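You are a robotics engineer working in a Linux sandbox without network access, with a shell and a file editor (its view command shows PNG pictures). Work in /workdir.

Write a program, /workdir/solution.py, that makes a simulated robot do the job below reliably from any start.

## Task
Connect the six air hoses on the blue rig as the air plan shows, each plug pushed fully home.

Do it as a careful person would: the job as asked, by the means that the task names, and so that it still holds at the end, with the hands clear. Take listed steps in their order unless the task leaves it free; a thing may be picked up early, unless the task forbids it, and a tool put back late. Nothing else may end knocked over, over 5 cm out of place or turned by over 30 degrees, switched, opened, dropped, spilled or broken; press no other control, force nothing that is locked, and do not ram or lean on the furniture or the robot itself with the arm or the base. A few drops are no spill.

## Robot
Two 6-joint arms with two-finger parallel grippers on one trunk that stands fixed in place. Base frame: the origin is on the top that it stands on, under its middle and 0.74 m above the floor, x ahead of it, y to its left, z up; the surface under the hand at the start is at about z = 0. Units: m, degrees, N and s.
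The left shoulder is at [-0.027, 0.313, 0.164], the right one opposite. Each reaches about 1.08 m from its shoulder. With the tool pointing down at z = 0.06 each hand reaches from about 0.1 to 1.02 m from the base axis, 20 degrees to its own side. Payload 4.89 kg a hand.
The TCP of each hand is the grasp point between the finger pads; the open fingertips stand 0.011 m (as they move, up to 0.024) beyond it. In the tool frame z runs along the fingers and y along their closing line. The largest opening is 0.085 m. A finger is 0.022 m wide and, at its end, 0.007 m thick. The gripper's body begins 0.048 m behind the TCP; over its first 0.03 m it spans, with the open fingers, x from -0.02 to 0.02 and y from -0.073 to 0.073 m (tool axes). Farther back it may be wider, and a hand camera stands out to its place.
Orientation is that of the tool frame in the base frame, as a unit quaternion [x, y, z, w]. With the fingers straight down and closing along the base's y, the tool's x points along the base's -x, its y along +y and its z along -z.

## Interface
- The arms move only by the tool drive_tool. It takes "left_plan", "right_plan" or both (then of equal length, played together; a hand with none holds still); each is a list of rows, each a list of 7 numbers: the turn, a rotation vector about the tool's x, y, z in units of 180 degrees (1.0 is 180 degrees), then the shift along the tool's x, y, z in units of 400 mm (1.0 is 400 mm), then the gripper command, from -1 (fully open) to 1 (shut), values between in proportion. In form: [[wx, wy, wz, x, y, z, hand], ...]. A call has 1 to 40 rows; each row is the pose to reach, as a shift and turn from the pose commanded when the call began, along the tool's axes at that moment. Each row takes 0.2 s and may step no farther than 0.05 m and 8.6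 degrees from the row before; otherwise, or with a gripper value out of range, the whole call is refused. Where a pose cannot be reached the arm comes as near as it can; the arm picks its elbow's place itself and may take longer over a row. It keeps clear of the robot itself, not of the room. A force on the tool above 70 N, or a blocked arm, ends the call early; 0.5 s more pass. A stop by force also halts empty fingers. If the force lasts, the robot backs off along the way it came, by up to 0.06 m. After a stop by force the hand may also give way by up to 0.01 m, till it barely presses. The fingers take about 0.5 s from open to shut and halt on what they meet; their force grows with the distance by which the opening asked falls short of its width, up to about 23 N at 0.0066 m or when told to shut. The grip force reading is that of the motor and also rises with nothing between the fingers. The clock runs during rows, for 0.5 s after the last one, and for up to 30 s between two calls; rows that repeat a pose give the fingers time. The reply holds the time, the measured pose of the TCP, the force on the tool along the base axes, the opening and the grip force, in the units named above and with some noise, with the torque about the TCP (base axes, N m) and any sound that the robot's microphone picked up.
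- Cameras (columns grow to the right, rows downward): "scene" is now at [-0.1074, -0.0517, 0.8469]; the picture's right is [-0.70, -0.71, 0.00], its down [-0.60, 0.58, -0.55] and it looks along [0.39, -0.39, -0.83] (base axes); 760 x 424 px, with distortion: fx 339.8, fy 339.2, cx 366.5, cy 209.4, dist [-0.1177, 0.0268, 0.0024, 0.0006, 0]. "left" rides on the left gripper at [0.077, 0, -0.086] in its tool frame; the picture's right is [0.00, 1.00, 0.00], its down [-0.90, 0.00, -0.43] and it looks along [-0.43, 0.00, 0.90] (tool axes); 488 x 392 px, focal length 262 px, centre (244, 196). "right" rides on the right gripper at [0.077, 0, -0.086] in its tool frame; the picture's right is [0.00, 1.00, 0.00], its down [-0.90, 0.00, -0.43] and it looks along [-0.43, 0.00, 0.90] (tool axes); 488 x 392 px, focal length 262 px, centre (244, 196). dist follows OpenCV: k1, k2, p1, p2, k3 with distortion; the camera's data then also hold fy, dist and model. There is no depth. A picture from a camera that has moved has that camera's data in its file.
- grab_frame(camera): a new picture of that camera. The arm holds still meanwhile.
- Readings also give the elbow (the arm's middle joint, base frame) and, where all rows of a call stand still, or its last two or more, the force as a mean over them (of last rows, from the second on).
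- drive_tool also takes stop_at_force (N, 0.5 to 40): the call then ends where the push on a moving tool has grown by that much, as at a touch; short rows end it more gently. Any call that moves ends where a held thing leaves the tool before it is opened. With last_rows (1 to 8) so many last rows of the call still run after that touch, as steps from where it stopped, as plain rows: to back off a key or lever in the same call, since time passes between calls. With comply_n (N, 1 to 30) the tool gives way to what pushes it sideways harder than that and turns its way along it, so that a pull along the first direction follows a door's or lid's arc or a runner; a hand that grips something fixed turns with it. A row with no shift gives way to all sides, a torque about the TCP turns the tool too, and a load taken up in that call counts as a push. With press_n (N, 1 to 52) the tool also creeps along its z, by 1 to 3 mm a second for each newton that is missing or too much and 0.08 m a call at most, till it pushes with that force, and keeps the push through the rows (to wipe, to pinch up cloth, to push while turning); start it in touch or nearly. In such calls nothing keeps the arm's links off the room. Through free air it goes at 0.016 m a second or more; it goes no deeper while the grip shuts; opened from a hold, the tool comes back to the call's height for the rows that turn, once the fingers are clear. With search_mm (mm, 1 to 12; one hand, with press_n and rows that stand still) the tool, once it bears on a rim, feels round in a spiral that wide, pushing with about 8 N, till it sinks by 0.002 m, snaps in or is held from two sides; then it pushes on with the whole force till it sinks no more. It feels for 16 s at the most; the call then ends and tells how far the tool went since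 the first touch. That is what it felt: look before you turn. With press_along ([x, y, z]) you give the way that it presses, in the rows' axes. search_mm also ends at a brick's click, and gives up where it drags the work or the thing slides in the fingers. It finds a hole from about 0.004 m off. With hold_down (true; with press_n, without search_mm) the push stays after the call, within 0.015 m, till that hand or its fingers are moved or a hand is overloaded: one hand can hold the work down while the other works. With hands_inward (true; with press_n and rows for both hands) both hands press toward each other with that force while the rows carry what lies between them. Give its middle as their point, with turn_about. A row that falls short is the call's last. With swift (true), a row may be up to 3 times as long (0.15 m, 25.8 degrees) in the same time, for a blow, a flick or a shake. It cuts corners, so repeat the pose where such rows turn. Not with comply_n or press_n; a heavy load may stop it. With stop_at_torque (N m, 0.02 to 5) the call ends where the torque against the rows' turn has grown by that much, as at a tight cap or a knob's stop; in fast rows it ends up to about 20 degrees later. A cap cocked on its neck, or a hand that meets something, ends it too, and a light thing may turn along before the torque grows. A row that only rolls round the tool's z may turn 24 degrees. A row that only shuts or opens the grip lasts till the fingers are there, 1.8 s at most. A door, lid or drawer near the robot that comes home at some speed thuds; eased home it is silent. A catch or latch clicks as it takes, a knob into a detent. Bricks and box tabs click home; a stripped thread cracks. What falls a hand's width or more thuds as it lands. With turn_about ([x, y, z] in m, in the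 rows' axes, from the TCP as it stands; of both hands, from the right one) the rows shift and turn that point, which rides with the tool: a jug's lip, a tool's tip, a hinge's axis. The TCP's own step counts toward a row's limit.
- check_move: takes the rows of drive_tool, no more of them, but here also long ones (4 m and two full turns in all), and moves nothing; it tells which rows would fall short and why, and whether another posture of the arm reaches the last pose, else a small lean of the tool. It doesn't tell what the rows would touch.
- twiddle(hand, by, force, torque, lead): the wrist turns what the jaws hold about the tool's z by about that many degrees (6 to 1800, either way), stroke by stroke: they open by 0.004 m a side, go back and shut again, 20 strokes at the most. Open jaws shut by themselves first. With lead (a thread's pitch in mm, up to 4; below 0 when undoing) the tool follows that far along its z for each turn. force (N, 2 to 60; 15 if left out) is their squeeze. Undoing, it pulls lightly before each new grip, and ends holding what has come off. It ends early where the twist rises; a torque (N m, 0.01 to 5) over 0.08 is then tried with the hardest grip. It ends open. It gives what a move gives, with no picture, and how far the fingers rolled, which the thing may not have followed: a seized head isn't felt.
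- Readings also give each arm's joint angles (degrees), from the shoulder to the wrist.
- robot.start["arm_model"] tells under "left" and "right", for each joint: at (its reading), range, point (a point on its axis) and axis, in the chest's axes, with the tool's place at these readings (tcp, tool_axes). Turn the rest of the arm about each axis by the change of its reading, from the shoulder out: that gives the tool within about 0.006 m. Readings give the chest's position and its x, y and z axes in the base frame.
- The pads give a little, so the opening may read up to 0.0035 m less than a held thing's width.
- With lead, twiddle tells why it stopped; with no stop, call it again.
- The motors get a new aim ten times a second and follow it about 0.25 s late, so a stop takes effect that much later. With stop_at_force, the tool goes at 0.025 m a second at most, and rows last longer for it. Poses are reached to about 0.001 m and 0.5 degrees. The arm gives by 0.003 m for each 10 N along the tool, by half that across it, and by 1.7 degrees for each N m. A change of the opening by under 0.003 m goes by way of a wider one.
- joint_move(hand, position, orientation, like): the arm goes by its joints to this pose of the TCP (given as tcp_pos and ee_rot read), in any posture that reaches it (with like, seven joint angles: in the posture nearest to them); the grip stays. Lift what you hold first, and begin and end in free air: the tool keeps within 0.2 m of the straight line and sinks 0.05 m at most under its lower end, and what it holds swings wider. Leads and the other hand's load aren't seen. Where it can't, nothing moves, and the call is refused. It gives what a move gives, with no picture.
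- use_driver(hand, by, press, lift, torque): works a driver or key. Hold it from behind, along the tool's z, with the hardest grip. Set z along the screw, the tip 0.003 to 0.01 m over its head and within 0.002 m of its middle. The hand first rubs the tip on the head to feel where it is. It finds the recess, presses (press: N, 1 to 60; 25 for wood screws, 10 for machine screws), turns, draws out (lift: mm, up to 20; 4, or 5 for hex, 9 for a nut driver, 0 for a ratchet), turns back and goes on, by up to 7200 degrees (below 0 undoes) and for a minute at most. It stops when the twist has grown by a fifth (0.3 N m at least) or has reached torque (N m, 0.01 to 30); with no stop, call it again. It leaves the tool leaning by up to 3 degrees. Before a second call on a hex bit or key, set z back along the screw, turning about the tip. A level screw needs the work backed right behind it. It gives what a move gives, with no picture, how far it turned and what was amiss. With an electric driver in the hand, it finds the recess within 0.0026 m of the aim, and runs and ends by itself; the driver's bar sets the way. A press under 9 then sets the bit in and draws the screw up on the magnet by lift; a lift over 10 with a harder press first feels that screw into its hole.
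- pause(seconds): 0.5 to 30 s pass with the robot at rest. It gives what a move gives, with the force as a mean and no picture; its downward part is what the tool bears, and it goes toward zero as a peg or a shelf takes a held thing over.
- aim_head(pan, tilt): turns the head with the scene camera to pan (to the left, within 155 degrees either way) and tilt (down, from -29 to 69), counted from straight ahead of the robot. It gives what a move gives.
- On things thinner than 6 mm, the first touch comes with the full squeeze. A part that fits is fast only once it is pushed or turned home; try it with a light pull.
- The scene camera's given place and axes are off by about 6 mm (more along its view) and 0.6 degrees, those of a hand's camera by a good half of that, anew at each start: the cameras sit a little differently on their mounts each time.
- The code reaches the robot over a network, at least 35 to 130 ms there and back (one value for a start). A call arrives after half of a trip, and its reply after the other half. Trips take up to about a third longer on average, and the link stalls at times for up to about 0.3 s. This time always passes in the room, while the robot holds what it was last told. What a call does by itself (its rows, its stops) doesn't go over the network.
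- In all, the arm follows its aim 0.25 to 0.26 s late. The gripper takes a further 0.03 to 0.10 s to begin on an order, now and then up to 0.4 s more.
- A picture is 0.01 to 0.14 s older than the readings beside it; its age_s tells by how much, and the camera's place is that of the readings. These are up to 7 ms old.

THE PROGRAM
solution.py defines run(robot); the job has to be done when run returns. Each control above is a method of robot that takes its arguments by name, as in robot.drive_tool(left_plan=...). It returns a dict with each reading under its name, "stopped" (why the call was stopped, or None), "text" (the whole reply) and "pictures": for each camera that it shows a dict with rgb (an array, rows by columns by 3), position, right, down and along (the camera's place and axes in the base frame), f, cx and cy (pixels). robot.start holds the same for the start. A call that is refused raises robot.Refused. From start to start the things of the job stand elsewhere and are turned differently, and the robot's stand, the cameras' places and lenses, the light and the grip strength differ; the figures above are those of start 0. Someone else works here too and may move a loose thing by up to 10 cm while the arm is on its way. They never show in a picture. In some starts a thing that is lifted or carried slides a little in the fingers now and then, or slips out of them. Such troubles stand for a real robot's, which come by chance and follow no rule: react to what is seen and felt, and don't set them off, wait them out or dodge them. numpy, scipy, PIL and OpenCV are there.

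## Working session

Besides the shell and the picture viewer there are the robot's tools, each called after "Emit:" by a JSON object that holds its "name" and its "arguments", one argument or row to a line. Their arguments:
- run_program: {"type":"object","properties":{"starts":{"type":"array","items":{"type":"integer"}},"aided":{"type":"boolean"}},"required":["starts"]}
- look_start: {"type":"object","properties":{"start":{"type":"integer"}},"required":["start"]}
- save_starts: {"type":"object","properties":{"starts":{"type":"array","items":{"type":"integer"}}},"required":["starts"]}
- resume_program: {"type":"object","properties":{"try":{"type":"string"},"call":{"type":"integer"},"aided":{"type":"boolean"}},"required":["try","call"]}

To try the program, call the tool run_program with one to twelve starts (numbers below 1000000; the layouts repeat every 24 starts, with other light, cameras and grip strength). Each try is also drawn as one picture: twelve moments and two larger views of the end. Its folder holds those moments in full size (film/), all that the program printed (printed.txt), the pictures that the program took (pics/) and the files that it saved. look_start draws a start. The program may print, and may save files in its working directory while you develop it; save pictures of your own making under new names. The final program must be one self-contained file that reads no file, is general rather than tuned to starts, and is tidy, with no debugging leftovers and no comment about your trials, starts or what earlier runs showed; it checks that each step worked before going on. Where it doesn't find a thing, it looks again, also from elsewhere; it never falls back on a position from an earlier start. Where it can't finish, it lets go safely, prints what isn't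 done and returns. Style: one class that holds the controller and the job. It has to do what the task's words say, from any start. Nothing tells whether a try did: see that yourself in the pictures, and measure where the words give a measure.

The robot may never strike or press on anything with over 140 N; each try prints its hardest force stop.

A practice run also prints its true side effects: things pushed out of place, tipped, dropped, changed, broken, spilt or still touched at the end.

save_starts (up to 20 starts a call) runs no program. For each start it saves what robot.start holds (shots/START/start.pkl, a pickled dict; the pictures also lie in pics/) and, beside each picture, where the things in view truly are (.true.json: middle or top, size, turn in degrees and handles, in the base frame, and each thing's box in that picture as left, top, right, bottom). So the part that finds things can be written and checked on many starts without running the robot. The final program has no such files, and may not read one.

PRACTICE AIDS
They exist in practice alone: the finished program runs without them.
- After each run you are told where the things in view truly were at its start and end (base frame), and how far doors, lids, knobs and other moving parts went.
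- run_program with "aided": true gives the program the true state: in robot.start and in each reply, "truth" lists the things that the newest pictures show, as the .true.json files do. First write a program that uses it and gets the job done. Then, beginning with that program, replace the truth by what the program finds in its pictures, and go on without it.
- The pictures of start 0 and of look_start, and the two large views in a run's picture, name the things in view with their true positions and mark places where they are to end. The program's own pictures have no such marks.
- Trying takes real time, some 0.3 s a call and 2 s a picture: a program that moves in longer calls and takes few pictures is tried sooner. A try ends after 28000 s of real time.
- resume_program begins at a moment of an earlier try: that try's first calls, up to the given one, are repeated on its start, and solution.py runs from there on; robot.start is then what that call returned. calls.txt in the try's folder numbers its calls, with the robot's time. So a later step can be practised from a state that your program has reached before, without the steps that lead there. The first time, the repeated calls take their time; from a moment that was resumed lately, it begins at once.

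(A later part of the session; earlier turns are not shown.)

View /workdir/runs/049_start71/film.png

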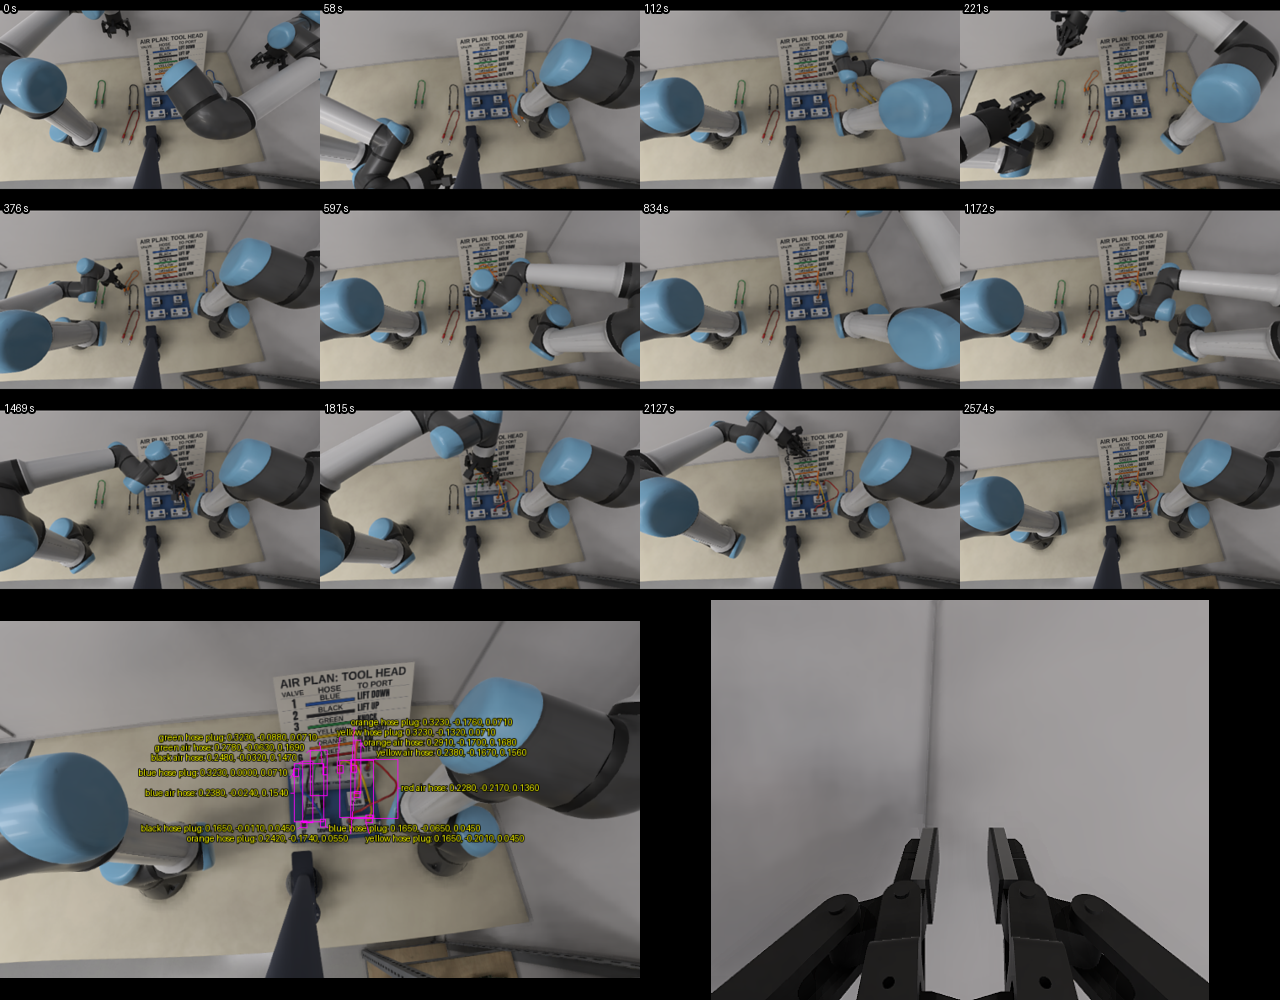

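View /workdir/runs/049_start62/film.png

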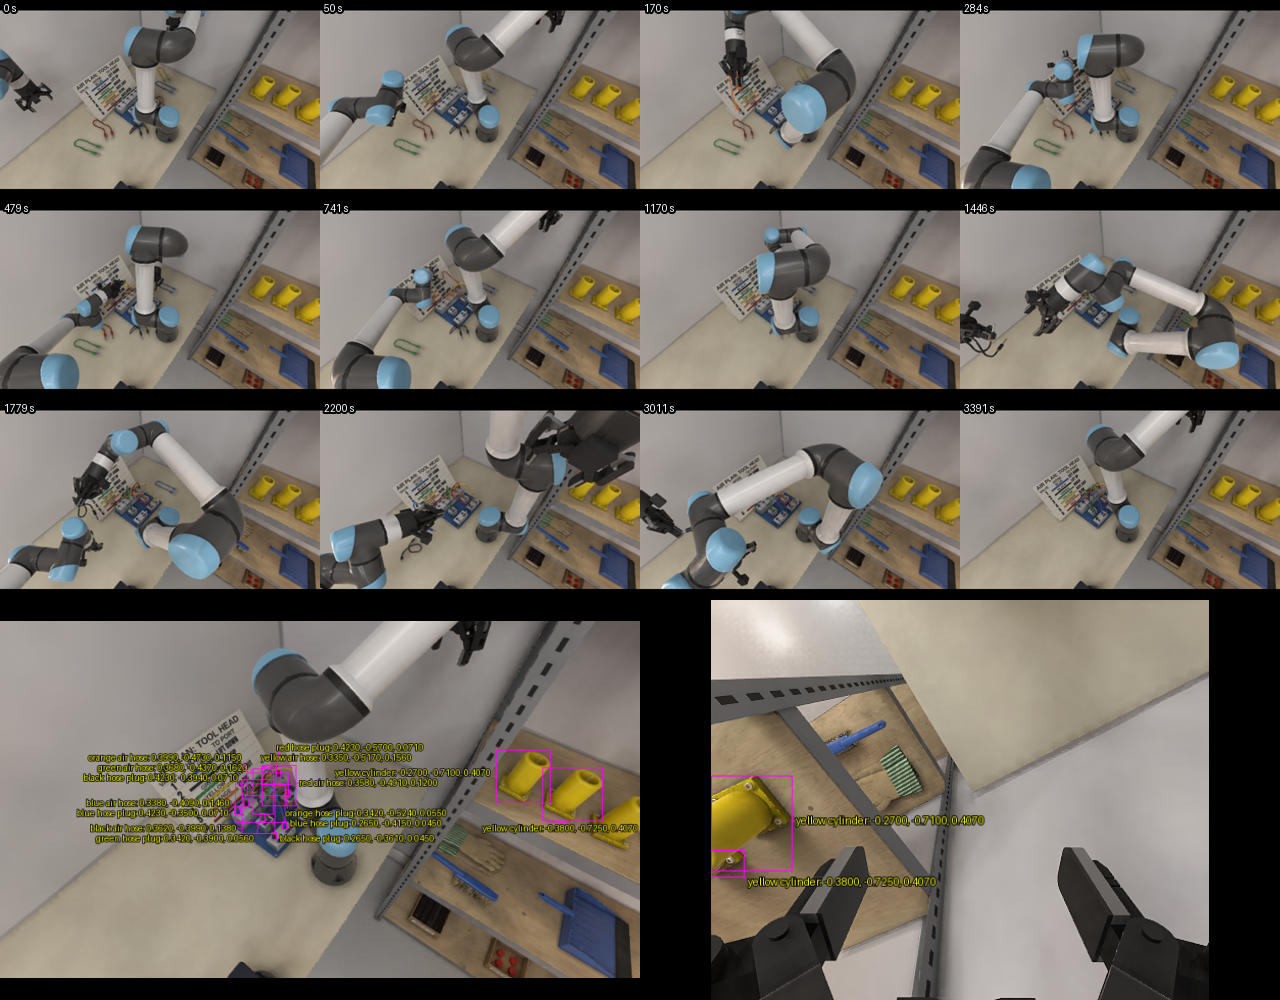

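```bash
cd /workdir && cat src/b_motion.py
```

```text
class HoseJob:
    def __init__(self, robot):
        self.robot, self.state = robot, robot.start
        self.aim = {hand: self.pose(hand) for hand in HANDS}
        self.gap = {hand: FULL_GAP for hand in HANDS}
        self.mount = {camera: np.zeros(6) for camera in HANDS + ("scene",)}
        self.white = {camera: np.ones(3, np.float32) for camera in HANDS + ("scene",)}
        self.rig = None
        self.card = None
        self.rig_fit = {}
        self.refused = {hand: [] for hand in HANDS}
        self.parking = {}
        self.seated = {}
        self.hoses = {}
        self.loose = {}
        self.lying = {}
        self.fallen = {}
        self.held = {}
        self.fitter = None
        self.twist = 0.0
        self.pace = 1.0
        self.missed = []
        self.mistaken = []
        self.blocked = []
        self.plans = {}
        self.failures = dict.fromkeys(PLAN, 0)
        self.overview = []
        self.working = None
        self.rng = np.random.default_rng(0)

    # ------------------------------------------------------------------ the room

    def pose(self, hand):
        return np.array(self.state[hand + "_tcp_pos"]), Rotation.from_quat(self.state[hand + "_ee_rot"]).as_matrix()

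    def joints(self, hand):
        q = inverse(hand, *self.aim[hand])
        return q if np.isfinite(q).all() else np.radians(np.delete(self.state[hand + "_joint angles"], 2))

    def port(self, name, hand=None):
        """Where a port is, as measured with this hand's camera."""
        if hand not in self.rig_fit:
            return self.rig + PORTS[name]
        fit = self.rig_fit[hand]
        return fit[:3] + Rotation.from_rotvec(fit[3:]).apply(PORTS[name])

    def opening(self, hand):
        return max(self.gap[hand], WIDTHS["sleeve"])

    def body(self, hand):
        """An arm as it stands, as rows of x, y, z, radius."""
        _, centres, radius = arm_spheres(hand, self.joints(hand), self.opening(hand))
        return np.column_stack([centres, radius])

    def feet(self):
        """The feet of the mast and the arms, as rows of x, y, z, radius."""
        return np.vstack([MAST[:2]] + [self.body(hand)[:1] * [1, 1, 0, 1.5] for hand in HANDS])

    def seated_plugs(self, hand):
        """The plugs that are home, as rows of x, y, z, radius."""
        return np.reshape([(*self.port(name, hand) + UP * z, radius) for name in self.seated
                           for z, radius in ((0.007, 0.0075), (0.017, 0.0075), (0.028, 0.0055))], (-1, 4))

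    def hose_points(self, but=None):
        """The room that the hoses off the table and their free plugs may take up, as rows of x, y, z, radius."""
        sway = np.sin(np.linspace(0, np.pi, 31))
        hoses = [np.column_stack([hose, 0.003 + sway * (0.015 if self.connected(colour) else 0.04)])
                 for colour, hose in self.hoses.items() if colour != but]
        return np.vstack([MAST[:0]] + hoses + [(*plug.middle, plug.doubt) for colour, plug in self.loose.items() if colour != but])

    def off_rig(self, points):
        return np.min([box_distance(points - self.rig, box) for box in RIG_BOXES], 0)

    def off_card(self, points, depth=1.0):
        """The distance from the card's face and what lies up to this depth behind it."""
        box = self.card.box
        return CARD_SLOPE[2] * box_distance((points - self.card.place) @ self.card.to_box, (box[0], depth, *box[2:]))

    def sight_range(self, eye, sight):
        """How far these lines of sight go before they meet the rig or the card."""
        card = box_range((eye - self.card.place) @ self.card.to_box, sight @ self.card.to_box, [self.card.box])
        return np.minimum(box_range(eye - self.rig, sight, RIG_BOXES), card)

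    def margins(self, hand, q, gap=None, room=0.0, other=None, but=None):
        """The arm's free distance from each kind of obstacle, in columns.

        With room, further columns ask for that much more, also from the hoses but one.
        The other arm is taken as it stands unless its joint angles are given.
        """
        flat, gap = np.reshape(q, (-1, 6)), gap or self.opening(hand)
        other = self.joints(OTHER[hand]) if other is None else other
        out = np.full((len(flat), 17), -1.0)
        limits = np.minimum(flat - JOINT_LOW, JOINT_HIGH - flat).min(-1, keepdims=True)
        valid = np.flatnonzero(limits > -0.25)
        for rows in np.array_split(valid, len(valid) // 400 + 1) if len(valid) else []:
            part, p, r = arm_spheres(hand, flat[rows], gap)
            rel, moving, outer, links = p - self.rig, part > 0, part > 2, r + np.where(part < 4, 0.012, 0.0)
            squares, inner = np.einsum("...i,...i", p, p), part < 3
            own = squares[:, None, outer] + squares[:, inner, None] - 2 * p[:, inner] @ p[:, outer].transpose(0, 2, 1)
            own = np.sqrt(np.abs(own)) - r[inner, None]
            refused = np.reshape(self.refused[hand] + [np.full(6, 9.0)], (-1, 6))
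            arm = arms_apart(hand, flat[rows], gap, other[rows] if other.ndim > 1 else other, self.opening(OTHER[hand]))
            table, rig, mast, walls, shelf, card, *rest, hoses = [m.min(-1) for m in (
                (p[..., 2] - links - 0.025 * (part < 4))[:, outer],
                self.off_rig(p[:, outer]) - (links + 0.005 * (part == 4))[outer],
                off_spheres(p, MAST) - r - np.where(part < 4, 0.03, 0.012),
                (np.minimum(0.366 - rel[..., 0], rel[..., 1] + 0.516) - r)[:, moving],
                (box_distance(rel, (-1.5, -0.495, -0.6, -0.12, 0.92)) - r)[:, moving],
                (self.off_card(p) - links)[:, moving],
                np.minimum(own[:, part[inner] < 2].min(1) - r[outer] - 0.035, posture_margin(flat[rows])[:, None]),
                (own[:, part[inner] == 2].min(1) - r[outer] - 0.025)[:, part[outer] > 3],
                np.minimum(0.2 * distances(flat[rows] * JOINT_WEIGHT, refused * JOINT_WEIGHT) - 0.025, limits[rows]),
                off_spheres(p[:, outer], self.seated_plugs(hand)) - links[outer],
                off_spheres(p[:, outer], self.hose_points(but) if room else MAST[:0]) - r[outer])]
            out[rows] = np.column_stack([table, rig, mast, arm, walls, shelf, card, *rest, table - room, rig - room,
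                                         mast - room / 3, arm - room / 2, card - room / 3, hoses - room])
        return out.reshape(np.shape(q)[:-1] + (17,))

    def clearance(self, hand, q, **options):
        return self.margins(hand, q, **options).min(-1)

    # ------------------------------------------------------------------ moving

    def route(self, start, goal, scale, margins, turns=600):
        """Fine steps from start to goal with no margin below zero, by a tree from each end; None if none is found.

        A margin that is below zero at an end may be as low near that end.
        """
        ends = np.array([start, goal]) * scale
        slack = np.minimum(margins(ends / scale) - 0.002, 0)
        if slack.min() < -0.5:
            return None

        def edge(a, b):
            return np.linspace(a, b, int(np.abs(b - a).max() / 0.035) + 2)

        def free(steps):
            near = ramp(np.abs(steps[:, None] - ends).max(-1), 0.8, 0.25)
            return (margins(steps / scale) >= (near[..., None] * slack).min(1)).all(-1)

        path = list(ends) if free(edge(*ends)).all() else None
        trees = [[[ends[0]]], [[ends[1]]]]
        for turn in range(0 if path else turns):
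            tree, far_tree = trees[turn % 2], trees[1 - turn % 2]
            target = ends[0] + (ends[1] - ends[0]) * self.rng.random() + self.rng.normal(size=len(start)) * (0.2 + turn / 300)
            branch = min(tree, key=lambda nodes: np.linalg.norm(nodes[-1] - target))
            steps = edge(branch[-1], target)[:30]
            last = np.argmin(np.append(free(steps), False)) - 2
            if last < 1:
                continue
            tree.append(branch + [steps[last]])
            far = min(far_tree, key=lambda nodes: np.linalg.norm(nodes[-1] - steps[last]))
            if free(edge(steps[last], far[-1])).all():
                path = (tree[-1] + far[::-1])[::-1 if turn % 2 else 1]
                for _ in range(40):
                    s, t = np.sort(self.rng.uniform(0, len(path) - 1, 2))
                    a, b = [path[int(u)] + u % 1 * (path[int(u) + 1] - path[int(u)]) for u in (s, t)]
                    if int(s) < int(t) and free(edge(a, b)).all():
                        path = path[:int(s) + 1] + [a, b] + path[int(t) + 1:]
                break
        return path and np.concatenate([edge(a, b)[1:] for a, b in zip(path, path[1:])]) / scale

    def drive(self, poses, **options):
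        """Sends rows of tool poses for one hand or both as one call. Returns whether the call ran to its end."""
        plans = {}
        for hand, (points, rots) in poses.items():
            p0, r0 = self.aim[hand]
            grip = np.full(len(points), np.clip(1 - 2 * self.gap[hand] / FULL_GAP, -1, 1))
            turns = Rotation.from_matrix(r0.T @ rots).as_rotvec() / np.pi
            plans[hand + "_plan"] = np.column_stack([turns, (points - p0) @ r0 / 0.4, grip]).tolist()
        self.state = self.robot.drive_tool(**plans, **options)
        short = dict(re.findall(r"(left|right) hand out of reach.*?row (\d+)", self.state["text"]))
        for hand, (points, rots) in poses.items():
            if hand in short:
                row = min(int(short[hand]), len(points) - 1)
                self.refused[hand].append(np.nan_to_num(inverse(hand, points[row], rots[row])))
            self.aim[hand] = self.pose(hand)
        if self.state["stopped"] and not options:
            self.pace = 0.4
        whole = not short and not self.state["stopped"]
        for hand in poses:
            self.keep_posture(hand)
        return whole

    def keep_posture(self, hand):
        """Brings an arm back to the elbow-up posture if it has swung into another."""
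        q = np.degrees(self.joints(hand))
        if np.abs(np.delete(self.state[hand + "_joint angles"], 2) - q)[:3].max() > 15:
            self.state = self.robot.joint_move(hand=hand, position=self.state[hand + "_tcp_pos"],
                                               orientation=self.state[hand + "_ee_rot"], like=np.insert(q, 2, 0).tolist())
            self.aim[hand] = self.pose(hand)

    def follow(self, steps, speed=1.0):
        """Drives one hand or both through fine steps of joint angles; by feel with a hose in hand or near one."""
        steps = {hand: np.vstack([self.joints(hand), q]) for hand, q in steps.items()}
        spans = 1e-9
        for hand, q in steps.items():
            points, rots = forward(hand, q)
            turns = Rotation.from_matrix(rots[:-1].transpose(0, 2, 1) @ rots[1:]).magnitude()
            spans = np.maximum(spans, np.maximum(np.linalg.norm(np.diff(points, axis=0), axis=1) / 0.04, turns / 0.14))
        marks = np.append(0, np.cumsum(spans / min(speed, self.pace)))
        at = np.append(np.linspace(0, marks[-1], int(marks[-1]) + 2)[1:], marks[-1])
        rows = {hand: make_interp_spline(marks, q, 1)(at) for hand, q in steps.items()}
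        near = np.any([(self.margins(hand, q, room=0.03)[:, -1] < 0) | (hand in self.held) for hand, q in rows.items()], 0)
        near = minimum_filter1d(maximum_filter1d(near, 7, mode="nearest"), 5, mode="nearest")
        cuts = np.r_[0, np.flatnonzero(np.diff(near)) + 1, len(at)]
        return all(self.drive({hand: forward(hand, q[k:min(k + 40, end)]) for hand, q in rows.items()},
                              **({"stop_at_force": 10} if near[k] else {}))
                   for start, end in zip(cuts, cuts[1:]) for k in range(start, end, 40))

    def way_out(self, hand, q, room):
        """Steps that draw the hand back along its fingers till it has this much room, as far as that helps."""
        p, rot = forward(hand, q)
        steps = inverse(hand, p - np.arange(0, 0.13, 0.01)[:, None] * rot[:, 2], rot[None])
        margins = self.margins(hand, steps, room=room)
        useful = (margins[:-1].min(-1) < 0) & (margins[1:] > np.minimum(margins[:-1] - 0.001, 0.002)).all(-1)
        useful &= np.abs(np.diff(steps, axis=0)).max(-1) < 0.3
        return np.vstack([q, steps[1:np.argmin(np.append(useful, False)) + 1]])

    def go(self, hand, goal, room=0.03):
        """Takes the empty hand to these joint angles on a path that keeps clear of everything."""
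        for _ in range(4):
            leave, arrive = self.way_out(hand, self.joints(hand), room), self.way_out(hand, goal, room)[::-1]
            routes = (self.route(leave[-1], arrive[0], JOINT_WEIGHT, lambda q: self.margins(hand, q, room=room * share), turns)
                      for share, turns in ((1, 200), (0.5, 300), (0.1, 600)))
            steps = next((steps for steps in routes if steps is not None), None)
            if steps is None:
                break
            if self.follow({hand: np.vstack([leave, steps, arrive])}):
                return
            if self.state["stopped"]:
                self.withdraw(hand)
        raise Failed("no free way for the %s arm" % hand)

    def open_lengths(self, hand, points):
        """For rows of places that begin where the hand is: its joint angles, and how many places it can go through."""
        q = inverse(hand, points, self.aim[hand][1][None])
        flat = q.reshape(-1, 6)
        steps = {name: flat if name == hand else np.tile(self.joints(name), (len(flat), 1)) for name in self.held}
        margins = (self.carry_margins(steps, 0) if hand in self.held else self.margins(hand, flat)).reshape(q.shape[:-1] + (-1,))
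        free = (margins > np.minimum(margins[..., :1, :], 0) - 0.002).all(-1)
        free &= np.abs(np.diff(q, axis=-2, prepend=q[..., :1, :])).max(-1) < 0.25
        return q, np.maximum(np.cumprod(free, -1).sum(-1), 1)

    def shift(self, hand, way, **options):
        """Moves a hand straight by this much, or as far as it can go."""
        points = self.aim[hand][0] + np.linspace(0, 1, int(np.linalg.norm(way) / 0.005) + 2)[:, None] * way
        return self.line(hand, points[self.open_lengths(hand, points)[1] - 1], step=0.01, **options)

    def give_way(self, hand):
        """Yields to what pulls on a hand. Returns the side of the hand, seen along its fingers, on which that acts."""
        z = self.aim[hand][1][:, 2]
        force, torque = (np.array(self.state[hand + name]) for name in ("_contact_force", "_wrist_torque"))
        if np.linalg.norm(force) < 2:
            return np.zeros(3)
        self.shift(hand, 0.02 * unit(force))
        side = cross(force, torque + 0.09 * cross(z, force)) / (force @ force) - 0.03 * unit(force)
        return unit(side - z * (side @ z))

    def withdraw(self, hand):
        """Takes a hand out from among the hoses; where one holds it, the hand steps aside and tries again.

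        Returns whether the hand came free.
        """
        t, tried = np.linspace(0, 1, 13)[:, None], []
        for _ in range(4 if hand in self.held else 10):
            caught = self.give_way(hand) if self.state["stopped"] else np.zeros(3)
            p, rot = self.aim[hand]
            asides = np.vstack([np.zeros(3), heading(np.arange(0, 360, 45)) @ rot.T]).repeat(3, 0)
            outs = np.tile(unit([-rot[:, 2], UP - rot[:, 2], UP]), (9, 1))
            ways = np.array([0.05 * aside * ramp(t, 0, 0.33) + 0.13 * out * ramp(t, 0.33 * aside.any(), 1)
                             for aside, out in zip(asides, outs)])
            q, lengths = self.open_lengths(hand, p + ways)
            own = self.held[hand].plug.colour if hand in self.held else None
            brushing = self.brushing(hand, np.nan_to_num(q)[..., None, :], self.arches(own)) + np.zeros(q.shape[:2])
            cost = np.where(np.arange(13) < lengths[:, None], brushing, 3).mean(-1) + 0.15 * asides.any(-1) + asides @ caught
            cost += 0.05 * outs @ rot[:, 2] + sum(ramp(np.abs(ways - way).max((1, 2)), 0.07, 0) for way in tried)
            k = cost.argmin()
            tried.append(ways[k])
            if self.drive({hand: (p + ways[k, :lengths[k]], np.tile(rot, (lengths[k], 1, 1)))}, stop_at_force=8):
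                return True
        return False

    def line(self, hand, p=None, rot=None, gap=None, step=0.03, hold=1, **options):
        """A straight move, or with no pose a change of the opening alone."""
        p0, r0 = self.aim[hand]
        p, rot = p0 if p is None else p, r0 if rot is None else rot
        if gap is not None:
            self.gap[hand] = gap
        turn = Rotation.from_matrix(r0.T @ rot).as_rotvec()
        count = max(1, int(np.ceil(max(np.linalg.norm(p - p0) / step, np.linalg.norm(turn) / np.radians(6)))))
        t = np.minimum(np.arange(1, count + hold + 1) / count, 1)[:, None]
        return self.drive({hand: (p0 + t * (p - p0), r0 @ Rotation.from_rotvec(t * turn).as_matrix())}, **options)

    def choose_parking(self):
        """For each arm, a raised posture out of the other one's way."""
        q = np.radians([[pan, lift, elbow, lift + elbow + tilt, swing, 0] for pan in range(-120, 31, 10)
                        for lift, elbow in ((-10, 60), (0, 40), (-20, 60)) for tilt in (0, 45) for swing in (90, 130)])
        for hand in HANDS:
            lane = np.linspace(self.body(OTHER[hand])[0, :3], self.rig, 8) * LEVEL + UP * 0.45
            part, centres, radius = arm_spheres(hand, q, FULL_GAP)
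            away = (distances(centres, lane).min(-1) - radius)[:, part > 2].min(-1)
            merit = np.minimum(away, 0.42) + 5 * np.minimum(self.clearance(hand, q, other=self.parking.get(OTHER[hand])), 0.025)
            self.parking[hand] = q[np.argmax(merit - 0.01 * np.abs(q - np.radians([0, -10, 60, 50, 90, 0])).sum(-1))]

    def park(self, hand):
        try:
            if np.abs(self.parking[hand] - self.joints(hand)).max() > 0.05:
                self.go(hand, self.parking[hand])
        except Failed as trouble:
            print("%s; it stays where it is" % trouble)

    # ------------------------------------------------------------------ looking

    def view_of(self, camera, picture):
        u, _, vt = np.linalg.svd(np.array([picture["right"], picture["down"], picture["along"]], float))
        lens = np.array([[picture["f"], 0, picture["cx"] - 0.5], [0, picture.get("fy", picture["f"]), picture["cy"] - 0.5],
                         [0, 0, 1]])
        view = SimpleNamespace(camera=camera, rgb=picture["rgb"], given=(np.array(picture["position"], float), u @ vt),
                               lens=lens, dist=np.array(picture.get("dist", np.zeros(5)), float), maps={})
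        self.place(view, self.mount[camera])
        spheres = np.vstack([self.body(hand) for hand in HANDS] + [MAST])
        offset, radius = spheres[:, :3] - view.pos, spheres[:, 3] * 1.15 + 0.001
        distance = np.linalg.norm(offset, axis=1)
        outside = distance > radius + (0.1 if camera == "scene" else 0.012)
        height, width = view.rgb.shape[:2]
        sight = rays(view, coarse_pixels(view))
        hits = sight @ offset[outside].T > np.sqrt(distance[outside] ** 2 - radius[outside] ** 2)
        view.clear = cv2.resize(1 - hits.any(-1).astype(np.float32), (width, height))
        nearest = np.where(hits, (distance - 0.5 * radius)[outside], 2).min(-1, initial=2).astype(np.float32)
        view.to_robot = cv2.resize(nearest, (width, height), interpolation=cv2.INTER_NEAREST)
        if self.card:
            self.note_range(view)
        return view

    def note_range(self, view):
        """Records for each pixel how far away the rig or the card is."""
        ranges = self.sight_range(view.pos, rays(view, coarse_pixels(view)))
        view.range = cv2.resize(ranges.astype(np.float32), view.clear.shape[::-1])

    @staticmethod
    def place(view, mount):
        pos, rot = view.given
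        view.pos, view.rot = pos + mount[:3] @ rot, Rotation.from_rotvec(mount[3:]).as_matrix() @ rot

    def look(self, camera):
        return self.view_of(camera, self.robot.grab_frame(camera=camera)["pictures"][camera])

    def look_at(self, hand, targets, ranges, elevations, cost=None, room=0.03):
        """Takes a picture of some points from a free vantage: near, unhidden and low in cost(way back, camera axes)."""
        targets = np.atleast_2d(targets)
        azimuth, elevation, roll, distance = np.reshape(
            np.meshgrid(np.arange(0, 360, 20), np.radians(elevations), np.arange(0, 360, 45), ranges), (4, -1))
        back = heading(azimuth) * np.cos(elevation)[:, None] + UP * np.sin(elevation)[:, None]
        eye = targets.mean(0) + back * distance[:, None]
        axes = frame(-back, heading(azimuth + 90)) @ frame(UP, heading(roll))
        rot = axes @ Rotation.from_rotvec([0, CAMERA_TILT - (0.17 if self.gap[hand] < 0.05 else 0.04), 0]).as_matrix()
        q = inverse(hand, eye - rot @ CAMERA_AT, rot)
        total = 0.2 * np.abs((q - self.joints(hand)) * JOINT_WEIGHT).max(-1) + 4 * (distance - ranges[0])
        total = total + (cost(back, axes) if cost else 0)
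        total[~np.all((q >= JOINT_LOW) & (q <= JOINT_HIGH), -1)] = np.inf
        order = np.argsort(total)[:np.isfinite(total).sum()]
        fixed = np.vstack([self.body(OTHER[hand]), MAST, self.seated_plugs(hand)])
        for k in range(0, len(order), 400):
            free = order[k:k + 400][self.clearance(hand, q[order[k:k + 400]], room=room) > 0.004]
            if len(free) == 0:
                continue
            part, own, radius = arm_spheres(hand, q[free], self.opening(hand))
            centres = np.concatenate([own, np.tile(fixed[:, :3], (len(free), 1, 1))], 1) - eye[free, None]
            radius, length = np.append(radius, fixed[:, 3]), np.linalg.norm(centres, axis=-1)[:, None]
            sight = targets - eye[free, None]
            along = unit(sight) @ centres.transpose(0, 2, 1)
            hidden = ((along > 0.03) & (length ** 2 - along ** 2 < (1.2 * radius) ** 2)).any(-1)
            local = sight @ axes[free]
            hidden |= (np.abs(local[..., :2]) > local[..., 2:] * (0.55, 0.8)).any(-1)
            hidden |= self.sight_range(eye[free, None], unit(sight)) < np.linalg.norm(sight, axis=-1) - 0.005
            goals, total = q[free], total[free] + 6 * hidden.mean(-1)
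            for _ in range(3):
                try:
                    self.go(hand, goals[total.argmin()], room)
                    return self.look(hand)
                except Failed:
                    total += 5 * ramp(np.abs((goals - goals[total.argmin()]) * JOINT_WEIGHT).max(-1), 1.5, 0)
            break
        return None

    # ------------------------------------------------------------------ the rig

    def find_rig(self):
        """Finds the blue plate with its white blocks; the head looks round if the first pictures don't show it."""
        x, y = np.mgrid[-0.2:0.95:0.005, -1.1:1.1:0.005]
        grid = np.stack([*np.mgrid[-32:33, -34:35] * 0.005, np.full((65, 69), -1.0)], -1)
        plate = (box_distance(grid, PLATE) < -0.002) & np.all([box_distance(grid, b) > 0.004 for b in RIG_BOXES[1:]], 0)
        layers = [(PLATE[4], plate - 0.7 * (box_distance(grid, PLATE) > 0.003))]
        layers += [(block[4], -1.0 * (box_distance(grid, block) < -0.003)) for block in BLOCKS]
        views = [self.view_of(camera, picture) for camera, picture in self.state["pictures"].items()]
        score = np.zeros(x.shape)
        for pan in (0, -50, 50, None):
            for view in views:
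                rgb = cv2.GaussianBlur(view.rgb.astype(np.float32), (0, 0), 0.7) + 6
                blue = ramp(np.log(rgb[..., 2] / rgb[..., 0]), 0.2, 0.5) * view.clear
                for z, kernel in layers:
                    seen = sample(blue, project(view, np.stack([x, y, 0 * x + z], -1)))
                    score += cv2.filter2D(seen, -1, kernel / plate.sum(), borderType=cv2.BORDER_CONSTANT)
            if score.max() > 0.22:
                self.rig = np.array([x.flat[score.argmax()], y.flat[score.argmax()], 0.0])
                self.card = card_at(self.rig + (0.135, 0, 0), 0.0, 0.12)
                return
            if pan is not None:
                self.state = self.robot.aim_head(pan=pan, tilt=55)
                views = [self.look("scene")]
        raise Failed("the rig was not found")

    def port_scores(self, view, reach):
        """For each port, how well a blue ring fits at each half millimetre round its expected place."""
        rgb = view.rgb.astype(np.float32) + 8
        blue = np.log(rgb[..., 2] / rgb[..., 0])
        radius = np.hypot(*np.mgrid[-24:25, -24:25]) * 0.0005
        ring = ((radius > 0.0046) & (radius < 0.0078)) - 0.4 * ((radius >= 0.0078) & (radius < 0.0098))
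        ring = cv2.GaussianBlur(ring.astype(np.float32), (0, 0), 1.2)
        n = 24 + round(reach / 0.0005)
        grid = np.stack([*np.mgrid[-n:n + 1, -n:n + 1] * 0.0005, np.zeros((2 * n + 1, 2 * n + 1))], -1)
        return {name: cv2.matchTemplate(sample(blue, project(view, self.port(name, view.camera) + grid)), ring,
                                        cv2.TM_CCOEFF_NORMED) for name in PORTS}

    def spot_ports(self, view, reach):
        """The pixel positions of the ports that a picture shows clearly."""
        found = {}
        for name, score in self.port_scores(view, reach).items():
            i, j = np.unravel_index(score.argmax(), score.shape)
            if score[i, j] > 0.8 and 0 < min(i, j) and max(i, j) < len(score) - 1:
                shift = [k - len(score) // 2 + 0.5 * (a - c) / (a - 2 * b + c)
                         for k, (a, b, c) in ((i, score[i - 1:i + 2, j]), (j, score[i, j - 1:j + 2]))]
                found[name] = project(view, self.port(name, view.camera) + np.append(shift, 0) * 0.0005)
        return found

    def calibrate(self, hand):
        """Measures the rig's pose and the seat of this hand's camera from pictures of the ports."""
        views = []

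        def novelty(back, axes):
            likeness = [(axes[..., 0] @ -v.rot[1]) * 0.5 + 2 * back @ -v.rot[2] for v in views]
            return np.max(likeness, 0) if views else -2 * back[:, 2]

        def errors(x):
            self.rig_fit[hand] = x[:6]
            out = [x[2:3] / 0.01, x[3:5] / 0.01, x[6:9] / 0.03, x[9:] / 0.05]
            for view, found in zip(views, spots):
                self.place(view, x[6:])
                out += [project(view, self.port(name, hand)) - pixel for name, pixel in found.items()]
            return np.concatenate(out)

        x = np.r_[self.rig, np.zeros(9)]
        for _ in range(7):
            view = self.look_at(hand, [self.port(name) for name in PORTS], (0.3, 0.37), (50, 65, 85), novelty, 0.06)
            if view is None:
                break
            if not views:
                total = sum(cv2.dilate(s, np.ones((5, 5))) for s in self.port_scores(view, 0.035).values())
                x[:2] += (np.array(np.unravel_index(total.argmax(), total.shape)) - len(total) // 2) * 0.0005
                self.rig_fit[hand] = x[:6]
            views.append(view)
            spots = [self.spot_ports(v, 0.012) for v in views]
            x = least_squares(errors, x, loss="soft_l1", f_scale=0.3, x_scale="jac").x
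            spread = np.median(np.abs(errors(x)))
            self.rig, self.mount[hand] = np.append(x[:2], 0), x[6:]
            if sum(len(found) >= 6 for found in spots) >= 4 and spread < 0.4:
                self.balance(hand, views)
                return views
        self.rig_fit.pop(hand, None)
        self.mount[hand] = np.zeros(6)
        return []

    def balance(self, camera, views):
        """Takes the camera's white from the tops of the blocks."""
        spots = np.array([self.port(name, camera) + (0.003, side, 0) for name in PORTS for side in (-0.014, 0.014)])
        seen = np.vstack([sample(view.rgb * (view.clear[..., None] > 0.9), project(view, spots)) for view in views])
        seen = seen[(seen.max(1) < 245) & (seen.min(1) > 30)].astype(np.float32)
        if len(seen):
            self.white[camera] = np.median(seen / seen[:, 1:2], 0)

    def find_card(self, views):
        """Measures where the plan's card stands, by its coloured bars."""
        low, high = BAR_ENDS
        spots = np.array([(0, y, 0) + rise * CARD_SLOPE for rise in (-0.003, 0.003)
                          for y in (low + 0.003, low + 0.02, high - 0.02, high - 0.003, low - 0.003, high + 0.003)])
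        signs = np.tile([1, 1, 1, 1, -1, -1], 2) / 8
        best = np.r_[self.rig[:2] + (0.14, 0), 0]
        for reach, counts in (((0.036, 0.14, 8), (19, 36, 9)), ((0.005, 0.01, 2.4), (11, 11, 13))):
            poses = best + np.array(list(product(*[np.linspace(-r, r, count) for r, count in zip(reach, counts)])))
            scores, axes = 0, frame(UP, heading(poses[:, 2]))
            for colour, rise in CARD_BARS.items():
                points = poses[:, None] * LEVEL + (spots + rise * CARD_SLOPE) @ axes.transpose(0, 2, 1)
                total, weights = 0, 0.5
                for view in views:
                    pixels = project(view, points)
                    seen = sample(view.clear, pixels)
                    total, weights = total + seen * sample(self.tint(view, colour), pixels), weights + seen
                scores = scores + (total / weights) @ signs / len(CARD_BARS)
            best = poses[scores.argmax()]
        if scores.max() > 0.35:
            self.card = card_at(best * LEVEL, best[2], 0.004)
            for view in views:
                self.note_range(view)
```

View /workdir/tmp/m.png

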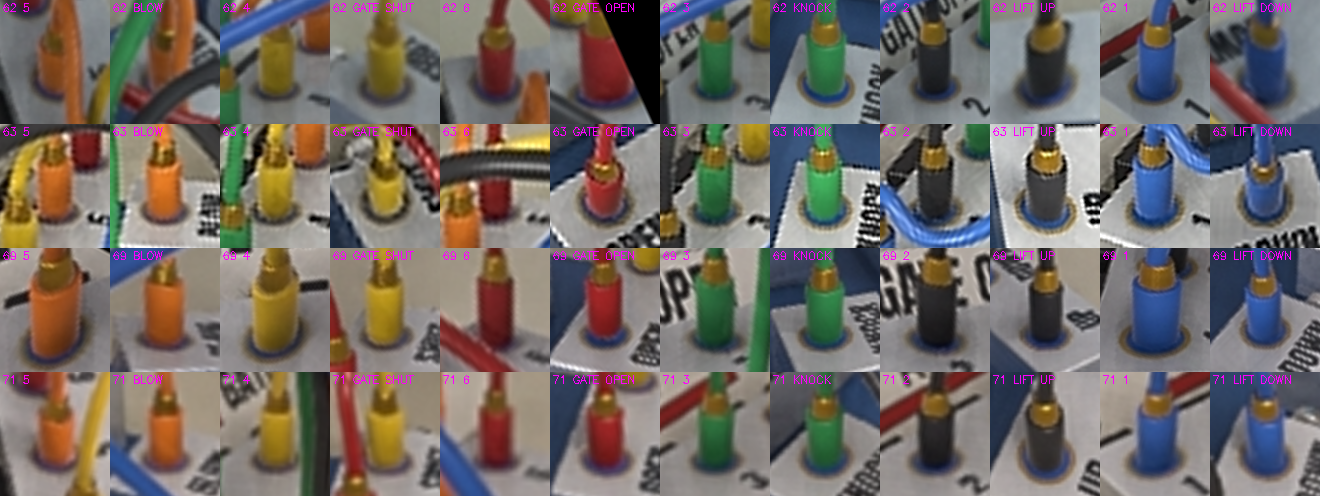

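```bash
cd /workdir && grep -c . runs/049_start62/calls.txt; grep -n joint_move runs/04[569]_start*/calls.txt | head -30; awk 'NR>1{d=$2-p; if(d>14) print $0, d} {p=$2}' runs/049_start62/calls.txt; cat src/a_head.py | sed -n 1,215p
```

```text
898
56 170.4 s drive_tool 22.3
67 214.0 s drive_tool 20.1
131 415.9 s drive_tool 33.7
142 478.7 s drive_tool 25.4
202 631.0 s drive_tool 14.5
215 688.4 s drive_tool 20.5
255 818.9 s drive_tool 19.2
302 964.9 s drive_tool 21.6
334 1110.7 s drive_tool 40.8
426 1407.7 s drive_tool 18.4
532 1765.9 s drive_tool 21.1
581 1948.2 s drive_tool 33.5
582 1972.3 s drive_tool 24.1
606 2045.3 s drive_tool 24.6
612 2076.7 s drive_tool 14.4
618 2112.1 s drive_tool 14.2
621 2158.5 s drive_tool 36.3
642 2265.4 s drive_tool 21.6
644 2286.8 s drive_tool 15.4
734 2585.5 s drive_tool 14.1
766 2738.3 s drive_tool 19.7
781 2826.7 s drive_tool 23.8
784 2859.6 s drive_tool 25.6
803 2977.2 s drive_tool 31.1
822 3121.8 s drive_tool 22.6
830 3162.2 s drive_tool 23
"""Connects six air hoses on the blue rig as the air plan shows."""
import re
from contextlib import suppress
from functools import lru_cache
from itertools import product
from types import SimpleNamespace

import cv2
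import numpy as np
from scipy.interpolate import make_interp_spline
from scipy.ndimage import maximum_filter1d, minimum_filter1d
from scipy.optimize import least_squares
from scipy.spatial.transform import Rotation

HANDS = ("left", "right")
OTHER = {"left": "right", "right": "left"}
UP = np.array([0.0, 0.0, 1.0])
LEVEL = np.array([1.0, 1.0, 0.0])

# The right arm; the left one is its mirror image.
MIRROR = np.array([1.0, -1.0, 1.0])
SHOULDER = np.array([0.06, -0.42, 0.164])
JOINT_LOW = np.radians([-165, -90, 16, -60, 18, -168])
JOINT_HIGH = np.radians([165, 107, 160, 267, 162, 168])
JOINT_WEIGHT = np.array([1.6, 1.6, 1.2, 0.8, 0.6, 0.4])
FULL_GAP = 0.085
CAMERA_AT = np.array([0.077, 0.0, -0.086])
CAMERA_TILT = np.radians(25.5)

# The air plan: the valve and the port of each hose, in the order that leaves the hand the most room.
PLAN = {"orange": ("5", "BLOW"), "yellow": ("4", "GATE SHUT"), "red": ("6", "GATE OPEN"),
        "green": ("3", "KNOCK"), "black": ("2", "LIFT UP"), "blue": ("1", "LIFT DOWN")}

# The rig, from the middle of its plate: ports, and blocks as x, x, y, y, top.
PORTS = {
    "1": (0.069, 0.110, 0.070), "2": (0.069, 0.066, 0.070), "3": (0.069, 0.022, 0.070),
    "4": (0.069, -0.022, 0.070), "5": (0.069, -0.066, 0.070), "6": (0.069, -0.110, 0.070),
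    "KNOCK": (-0.012, 0.070, 0.054), "BLOW": (-0.012, -0.064, 0.054),
    "LIFT UP": (-0.089, 0.099, 0.044), "LIFT DOWN": (-0.089, 0.045, 0.044),
    "GATE OPEN": (-0.089, -0.037, 0.044), "GATE SHUT": (-0.089, -0.091, 0.044),
}
PLATE = (-0.130, 0.130, -0.140, 0.140, 0.006)
SOLENOIDS = (0.087, 0.108, -0.126, 0.126, 0.056)
BLOCKS = [
    (0.036, 0.087, -0.128, 0.128, 0.070),
    (-0.043, 0.003, 0.044, 0.093, 0.054), (-0.043, 0.003, -0.089, -0.040, 0.054),
    (-0.119, -0.074, 0.021, 0.121, 0.044), (-0.119, -0.074, -0.115, -0.015, 0.044),
]
RIG_BOXES = [PLATE, SOLENOIDS] + BLOCKS
# The plan's card, from the middle of its front edge: it leans back, and has coloured bars at these places up its face.
CARD_SIDE, CARD_TOP = 0.21, 0.266
CARD_SLOPE = np.array([0.5, 0, 0.75 ** 0.5])
CARD_SHEAR = np.array([[1, 0, 0], [0, 1, 0], [-CARD_SLOPE[0] / CARD_SLOPE[2], 0, 1]])
CARD_BARS = {"red": 0.031, "orange": 0.068, "yellow": 0.105, "green": 0.142}
BAR_ENDS = (-0.025, 0.125)

# Hue in degrees and saturation, against the white of the rig's blocks.
TINTS = {"blue": (221, 0.60), "green": (135, 0.52), "yellow": (46, 0.72), "orange": (23.5, 0.76), "red": (0.5, 0.68),
         "brass": (40.5, 0.68)}
# What must not show beside a plug. Shadows are black too, but less so than a black plug.
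BESIDE = {colour: "blackest" if colour == "black" else colour for colour in PLAN}
# A plug's parts from its shoulder toward its tip: start, end, radius.
STEM, SLEEVE, CONE, STUB = (0, 0.030, 0.00375), (-0.024, 0, 0.007), (-0.032, -0.024, 0.0047), (-0.045, -0.032, 0.003)
HOSE_LENGTH = 0.31
# How deep a plug's tip sinks at these distances from the middle of a port.
MOUTH = (0.0009, 0.0016, 0.0022, 0.0032), (0.007, 0.002, 0.001, 0)
# How far the tip is from the point about which a plug pivots in the fingers.
PIVOT = 0.042
# What the fingers may grip, and how: the tool's lean from square to it in degrees, and 1 with the camera toward the tip.
WIDTHS = {"sleeve": 0.014, "stem": 0.0075, "hose": 0.006}
GRIPS = {"sleeve": [(10, -1), (20, -1), (30, -1), (40, -1), (0, 1), (25, 1), (40, 1), (48, 1), (55, 1), (62, 1)],
         "stem": [(-25, 1), (0, 1), (20, 1), (-25, -1), (0, -1), (20, -1)],
         "hose": [(0, 1), (25, 1), (25, -1), (48, 1)]}
GRASP_GAP = 0.026
LEAD_IN = 0.075
RELEASE = 0.025
# Heights of a plug over its port on its way in, and the sides from which the hand may come.
DESCENT = np.array([0.10, 0.07, 0.04, 0.001])
AZIMUTHS = np.arange(0, 360, 10)
# What it costs to pass a hose from hand to hand once more.
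PASSING = 0.9

# The robot's mast and head as spheres: x, y, z, radius.
MAST = np.vstack([[(0, 0, 0.0, 0.06), (0, 0, 0.05, 0.055), (-0.02, 0, 0.105, 0.04), (0.03, 0, 0.107, 0.036),
                   (0.068, 0, 0.107, 0.036)], np.linspace((0.005, 0, 0.1, 0.031), (-0.16, 0, 0.92, 0.031), 24),
                  (-0.13, 0, 0.85, 0.17)])


def unit(v):
    v = np.asarray(v, float)
    return v / np.maximum(np.linalg.norm(v, axis=-1, keepdims=True), 1e-12)


def cross(a, b):
    a, b = np.asarray(a), np.asarray(b)
    return a[..., [1, 2, 0]] * b[..., [2, 0, 1]] - a[..., [2, 0, 1]] * b[..., [1, 2, 0]]


def heading(degrees):
    """Level unit vectors at these azimuths."""
    a = np.radians(degrees)
    return np.stack([np.cos(a), np.sin(a), np.zeros_like(a)], -1)


def frame(z, x):
    """Rotation matrices with this z axis and an x axis as near to the given one as can be."""
    z, x = np.broadcast_arrays(unit(z), np.asarray(x, float))
    x = unit(x - z * (x * z).sum(-1, keepdims=True))
    return np.stack([x, cross(z, x), z], -1)


def distances(points, others):
    """The distance of each point from each of a list of others."""
    flat = np.reshape(points, (-1, others.shape[1]))
    left = np.column_stack([-2 * others, np.ones(len(others)), np.einsum("ij,ij->i", others, others)])
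    right = np.column_stack([flat, np.einsum("ij,ij->i", flat, flat), np.ones(len(flat))])
    squared = left.astype(np.float32) @ right.astype(np.float32).T
    return np.sqrt(np.abs(squared, out=squared), out=squared).T.reshape(np.shape(points)[:-1] + (len(others),))


def off_spheres(points, spheres):
    """The distance of each point from the nearest of these spheres, given as rows of x, y, z, radius."""
    gaps = distances(points, spheres[:, :3])
    gaps -= spheres[:, 3].astype(np.float32)
    return gaps.min(-1, initial=1.0)


def box_distance(points, box):
    """Signed distance from a box that stands on the ground, given as x, x, y, y, top."""
    x, y, z = points[..., 0], points[..., 1], points[..., 2]
    dx, dy, dz = np.maximum(box[0] - x, x - box[1]), np.maximum(box[2] - y, y - box[3]), z - box[4]
    outside = np.sqrt(np.maximum(dx, 0) ** 2 + np.maximum(dy, 0) ** 2 + np.maximum(dz, 0) ** 2)
    return outside + np.minimum(np.maximum(np.maximum(dx, dy), dz), 0)


def box_range(eye, sight, boxes):
    """How far these lines of sight go before they meet one of the boxes; 2 m at most."""
    nearest = np.full(sight.shape[:-1], 2.0)
    for x0, x1, y0, y1, top in boxes:
        low, high = [(np.array(corner) - eye) / (sight + 1e-9) for corner in ((x0, y0, -0.01), (x1, y1, top))]
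        enter, leave = np.minimum(low, high).max(-1), np.maximum(low, high).min(-1)
        nearest = np.where((0 < enter) & (enter < leave), np.minimum(nearest, enter), nearest)
    return nearest


def link_axes(q):
    """The right arm's directions: up, shoulder axis, upper arm, forearm, wrist link, tool z, x and y."""
    pan, lift, elbow, bend, swing, roll = [q[..., i, None] for i in range(6)]
    out = heading(np.degrees(pan[..., 0]))
    normal = cross(UP, out)
    upper = out * np.sin(lift) + UP * np.cos(lift)
    fore = out * np.sin(lift + elbow) + UP * np.cos(lift + elbow)
    wrist = out * np.cos(lift + elbow - bend) - UP * np.sin(lift + elbow - bend)
    z = normal * np.cos(swing) + cross(normal, wrist) * np.sin(swing)
    x = -wrist * np.cos(roll) - cross(z, wrist) * np.sin(roll)
    return np.stack([0 * out + UP, normal, upper, fore, wrist, z, x, cross(z, x)], -2)


def forward(hand, q):
    axes = link_axes(np.asarray(q, float))
    mirror = MIRROR if hand == "left" else 1.0
    p = SHOULDER + np.array([0, 0.134, 0.425, 0.392, 0.1, 0.242, 0, 0]) @ axes
    return p * mirror, frame(axes[..., 5, :] * mirror, axes[..., 6, :] * mirror)


def inverse(hand, p, rot):
    """Joint angles for tool poses, in the elbow-up posture; not a number where out of reach."""
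    mirror = MIRROR if hand == "left" else 1.0
    x, z = rot[..., 0] * mirror, rot[..., 2] * mirror
    w = p * mirror - 0.242 * z - SHOULDER
    with np.errstate(invalid="ignore", divide="ignore"):
        pan = np.arctan2(w[..., 1], w[..., 0]) - np.arcsin(0.134 / np.hypot(w[..., 0], w[..., 1]))
        out = heading(np.degrees(pan))
        normal = cross(UP, out)
        wrist = unit(cross(z, normal))
        v = w - 0.1 * wrist
        reach, rise = (v * out).sum(-1), v[..., 2]
        elbow = np.arccos((reach ** 2 + rise ** 2 - 0.425 ** 2 - 0.392 ** 2) / (2 * 0.425 * 0.392))
        lift = np.arctan2(reach, rise) - np.arctan2(0.392 * np.sin(elbow), 0.425 + 0.392 * np.cos(elbow))
        bend = (lift + elbow - np.arctan2(-wrist[..., 2], (wrist * out).sum(-1)) + 1.33) % (2 * np.pi) - 1.33
        roll = np.arctan2(-(x * cross(z, wrist)).sum(-1), -(x * wrist).sum(-1))
        swing = np.arccos((z * normal).sum(-1))
        return np.stack([wrap(pan), lift, elbow, bend, swing, roll], -1)


def posture_margin(q):
    """How far the arm is from folding too tightly, and its wrist from passing over the shoulder."""
    _, lift, elbow, bend, swing, roll = np.degrees(q).T
    most = 137 + 7 * ramp(bend, 20, 80) + 12 * (((roll + 27) % 180 - 90) / 45) ** 2
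    reach = np.sin(np.radians([lift, lift + elbow, lift + elbow - bend + 90])).T @ (0.425, 0.392, 0.1)
    return np.min([0.002 * np.maximum(143 - elbow, 135 - swing), 0.002 * (most - swing), 0.5 * (reach - 0.06)], 0)


def finger_reach(gap):
    """How far the fingertips stand beyond the TCP at this opening."""
    return np.sqrt(0.0575 ** 2 - (0.037 - (0.0854 - gap) / 2) ** 2) - 0.033


@lru_cache(maxsize=None)
def arm_model(gap):
    """The arm as spheres: part (base, upper arm, forearm, wrist, hand, finger), weights of link_axes, radius."""
    def chain(part, start, end, radius, count):
        return [[part, *c, *[0] * (8 - len(c)), radius] for c in np.linspace(start, end, count)]

    wrist = [0, 0.134, 0.425, 0.392, 0.1]
    tip, half = finger_reach(gap), gap / 2
    hand = [(4, 0, 0, -0.115, 0.040), (4, 0, 0, -0.092, 0.038), (4, 0.083, 0, -0.099, 0.022),
            (4, 0.055, 0, -0.117, 0.014)]
    for s in (-1, 1):
        hand += [(4, 0, s * 0.047, -0.072, 0.020), (4, 0, s * (0.034 + 0.5 * half), tip - 0.068, 0.015),
                 (4, 0, s * (0.006 + 0.6 * half), tip - 0.062, 0.018), (4, 0, s * (0.017 + half), tip - 0.047, 0.015)]
        for x in (-0.007, 0.007):
            hand += [(5, x, s * (0.008 + half), tip - 0.028, 0.008), (5, x, s * (0.005 + half), tip - 0.015, 0.005),
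                     (5, x, s * (0.004 + half), tip - 0.004, 0.004)]
    table = np.array(
```

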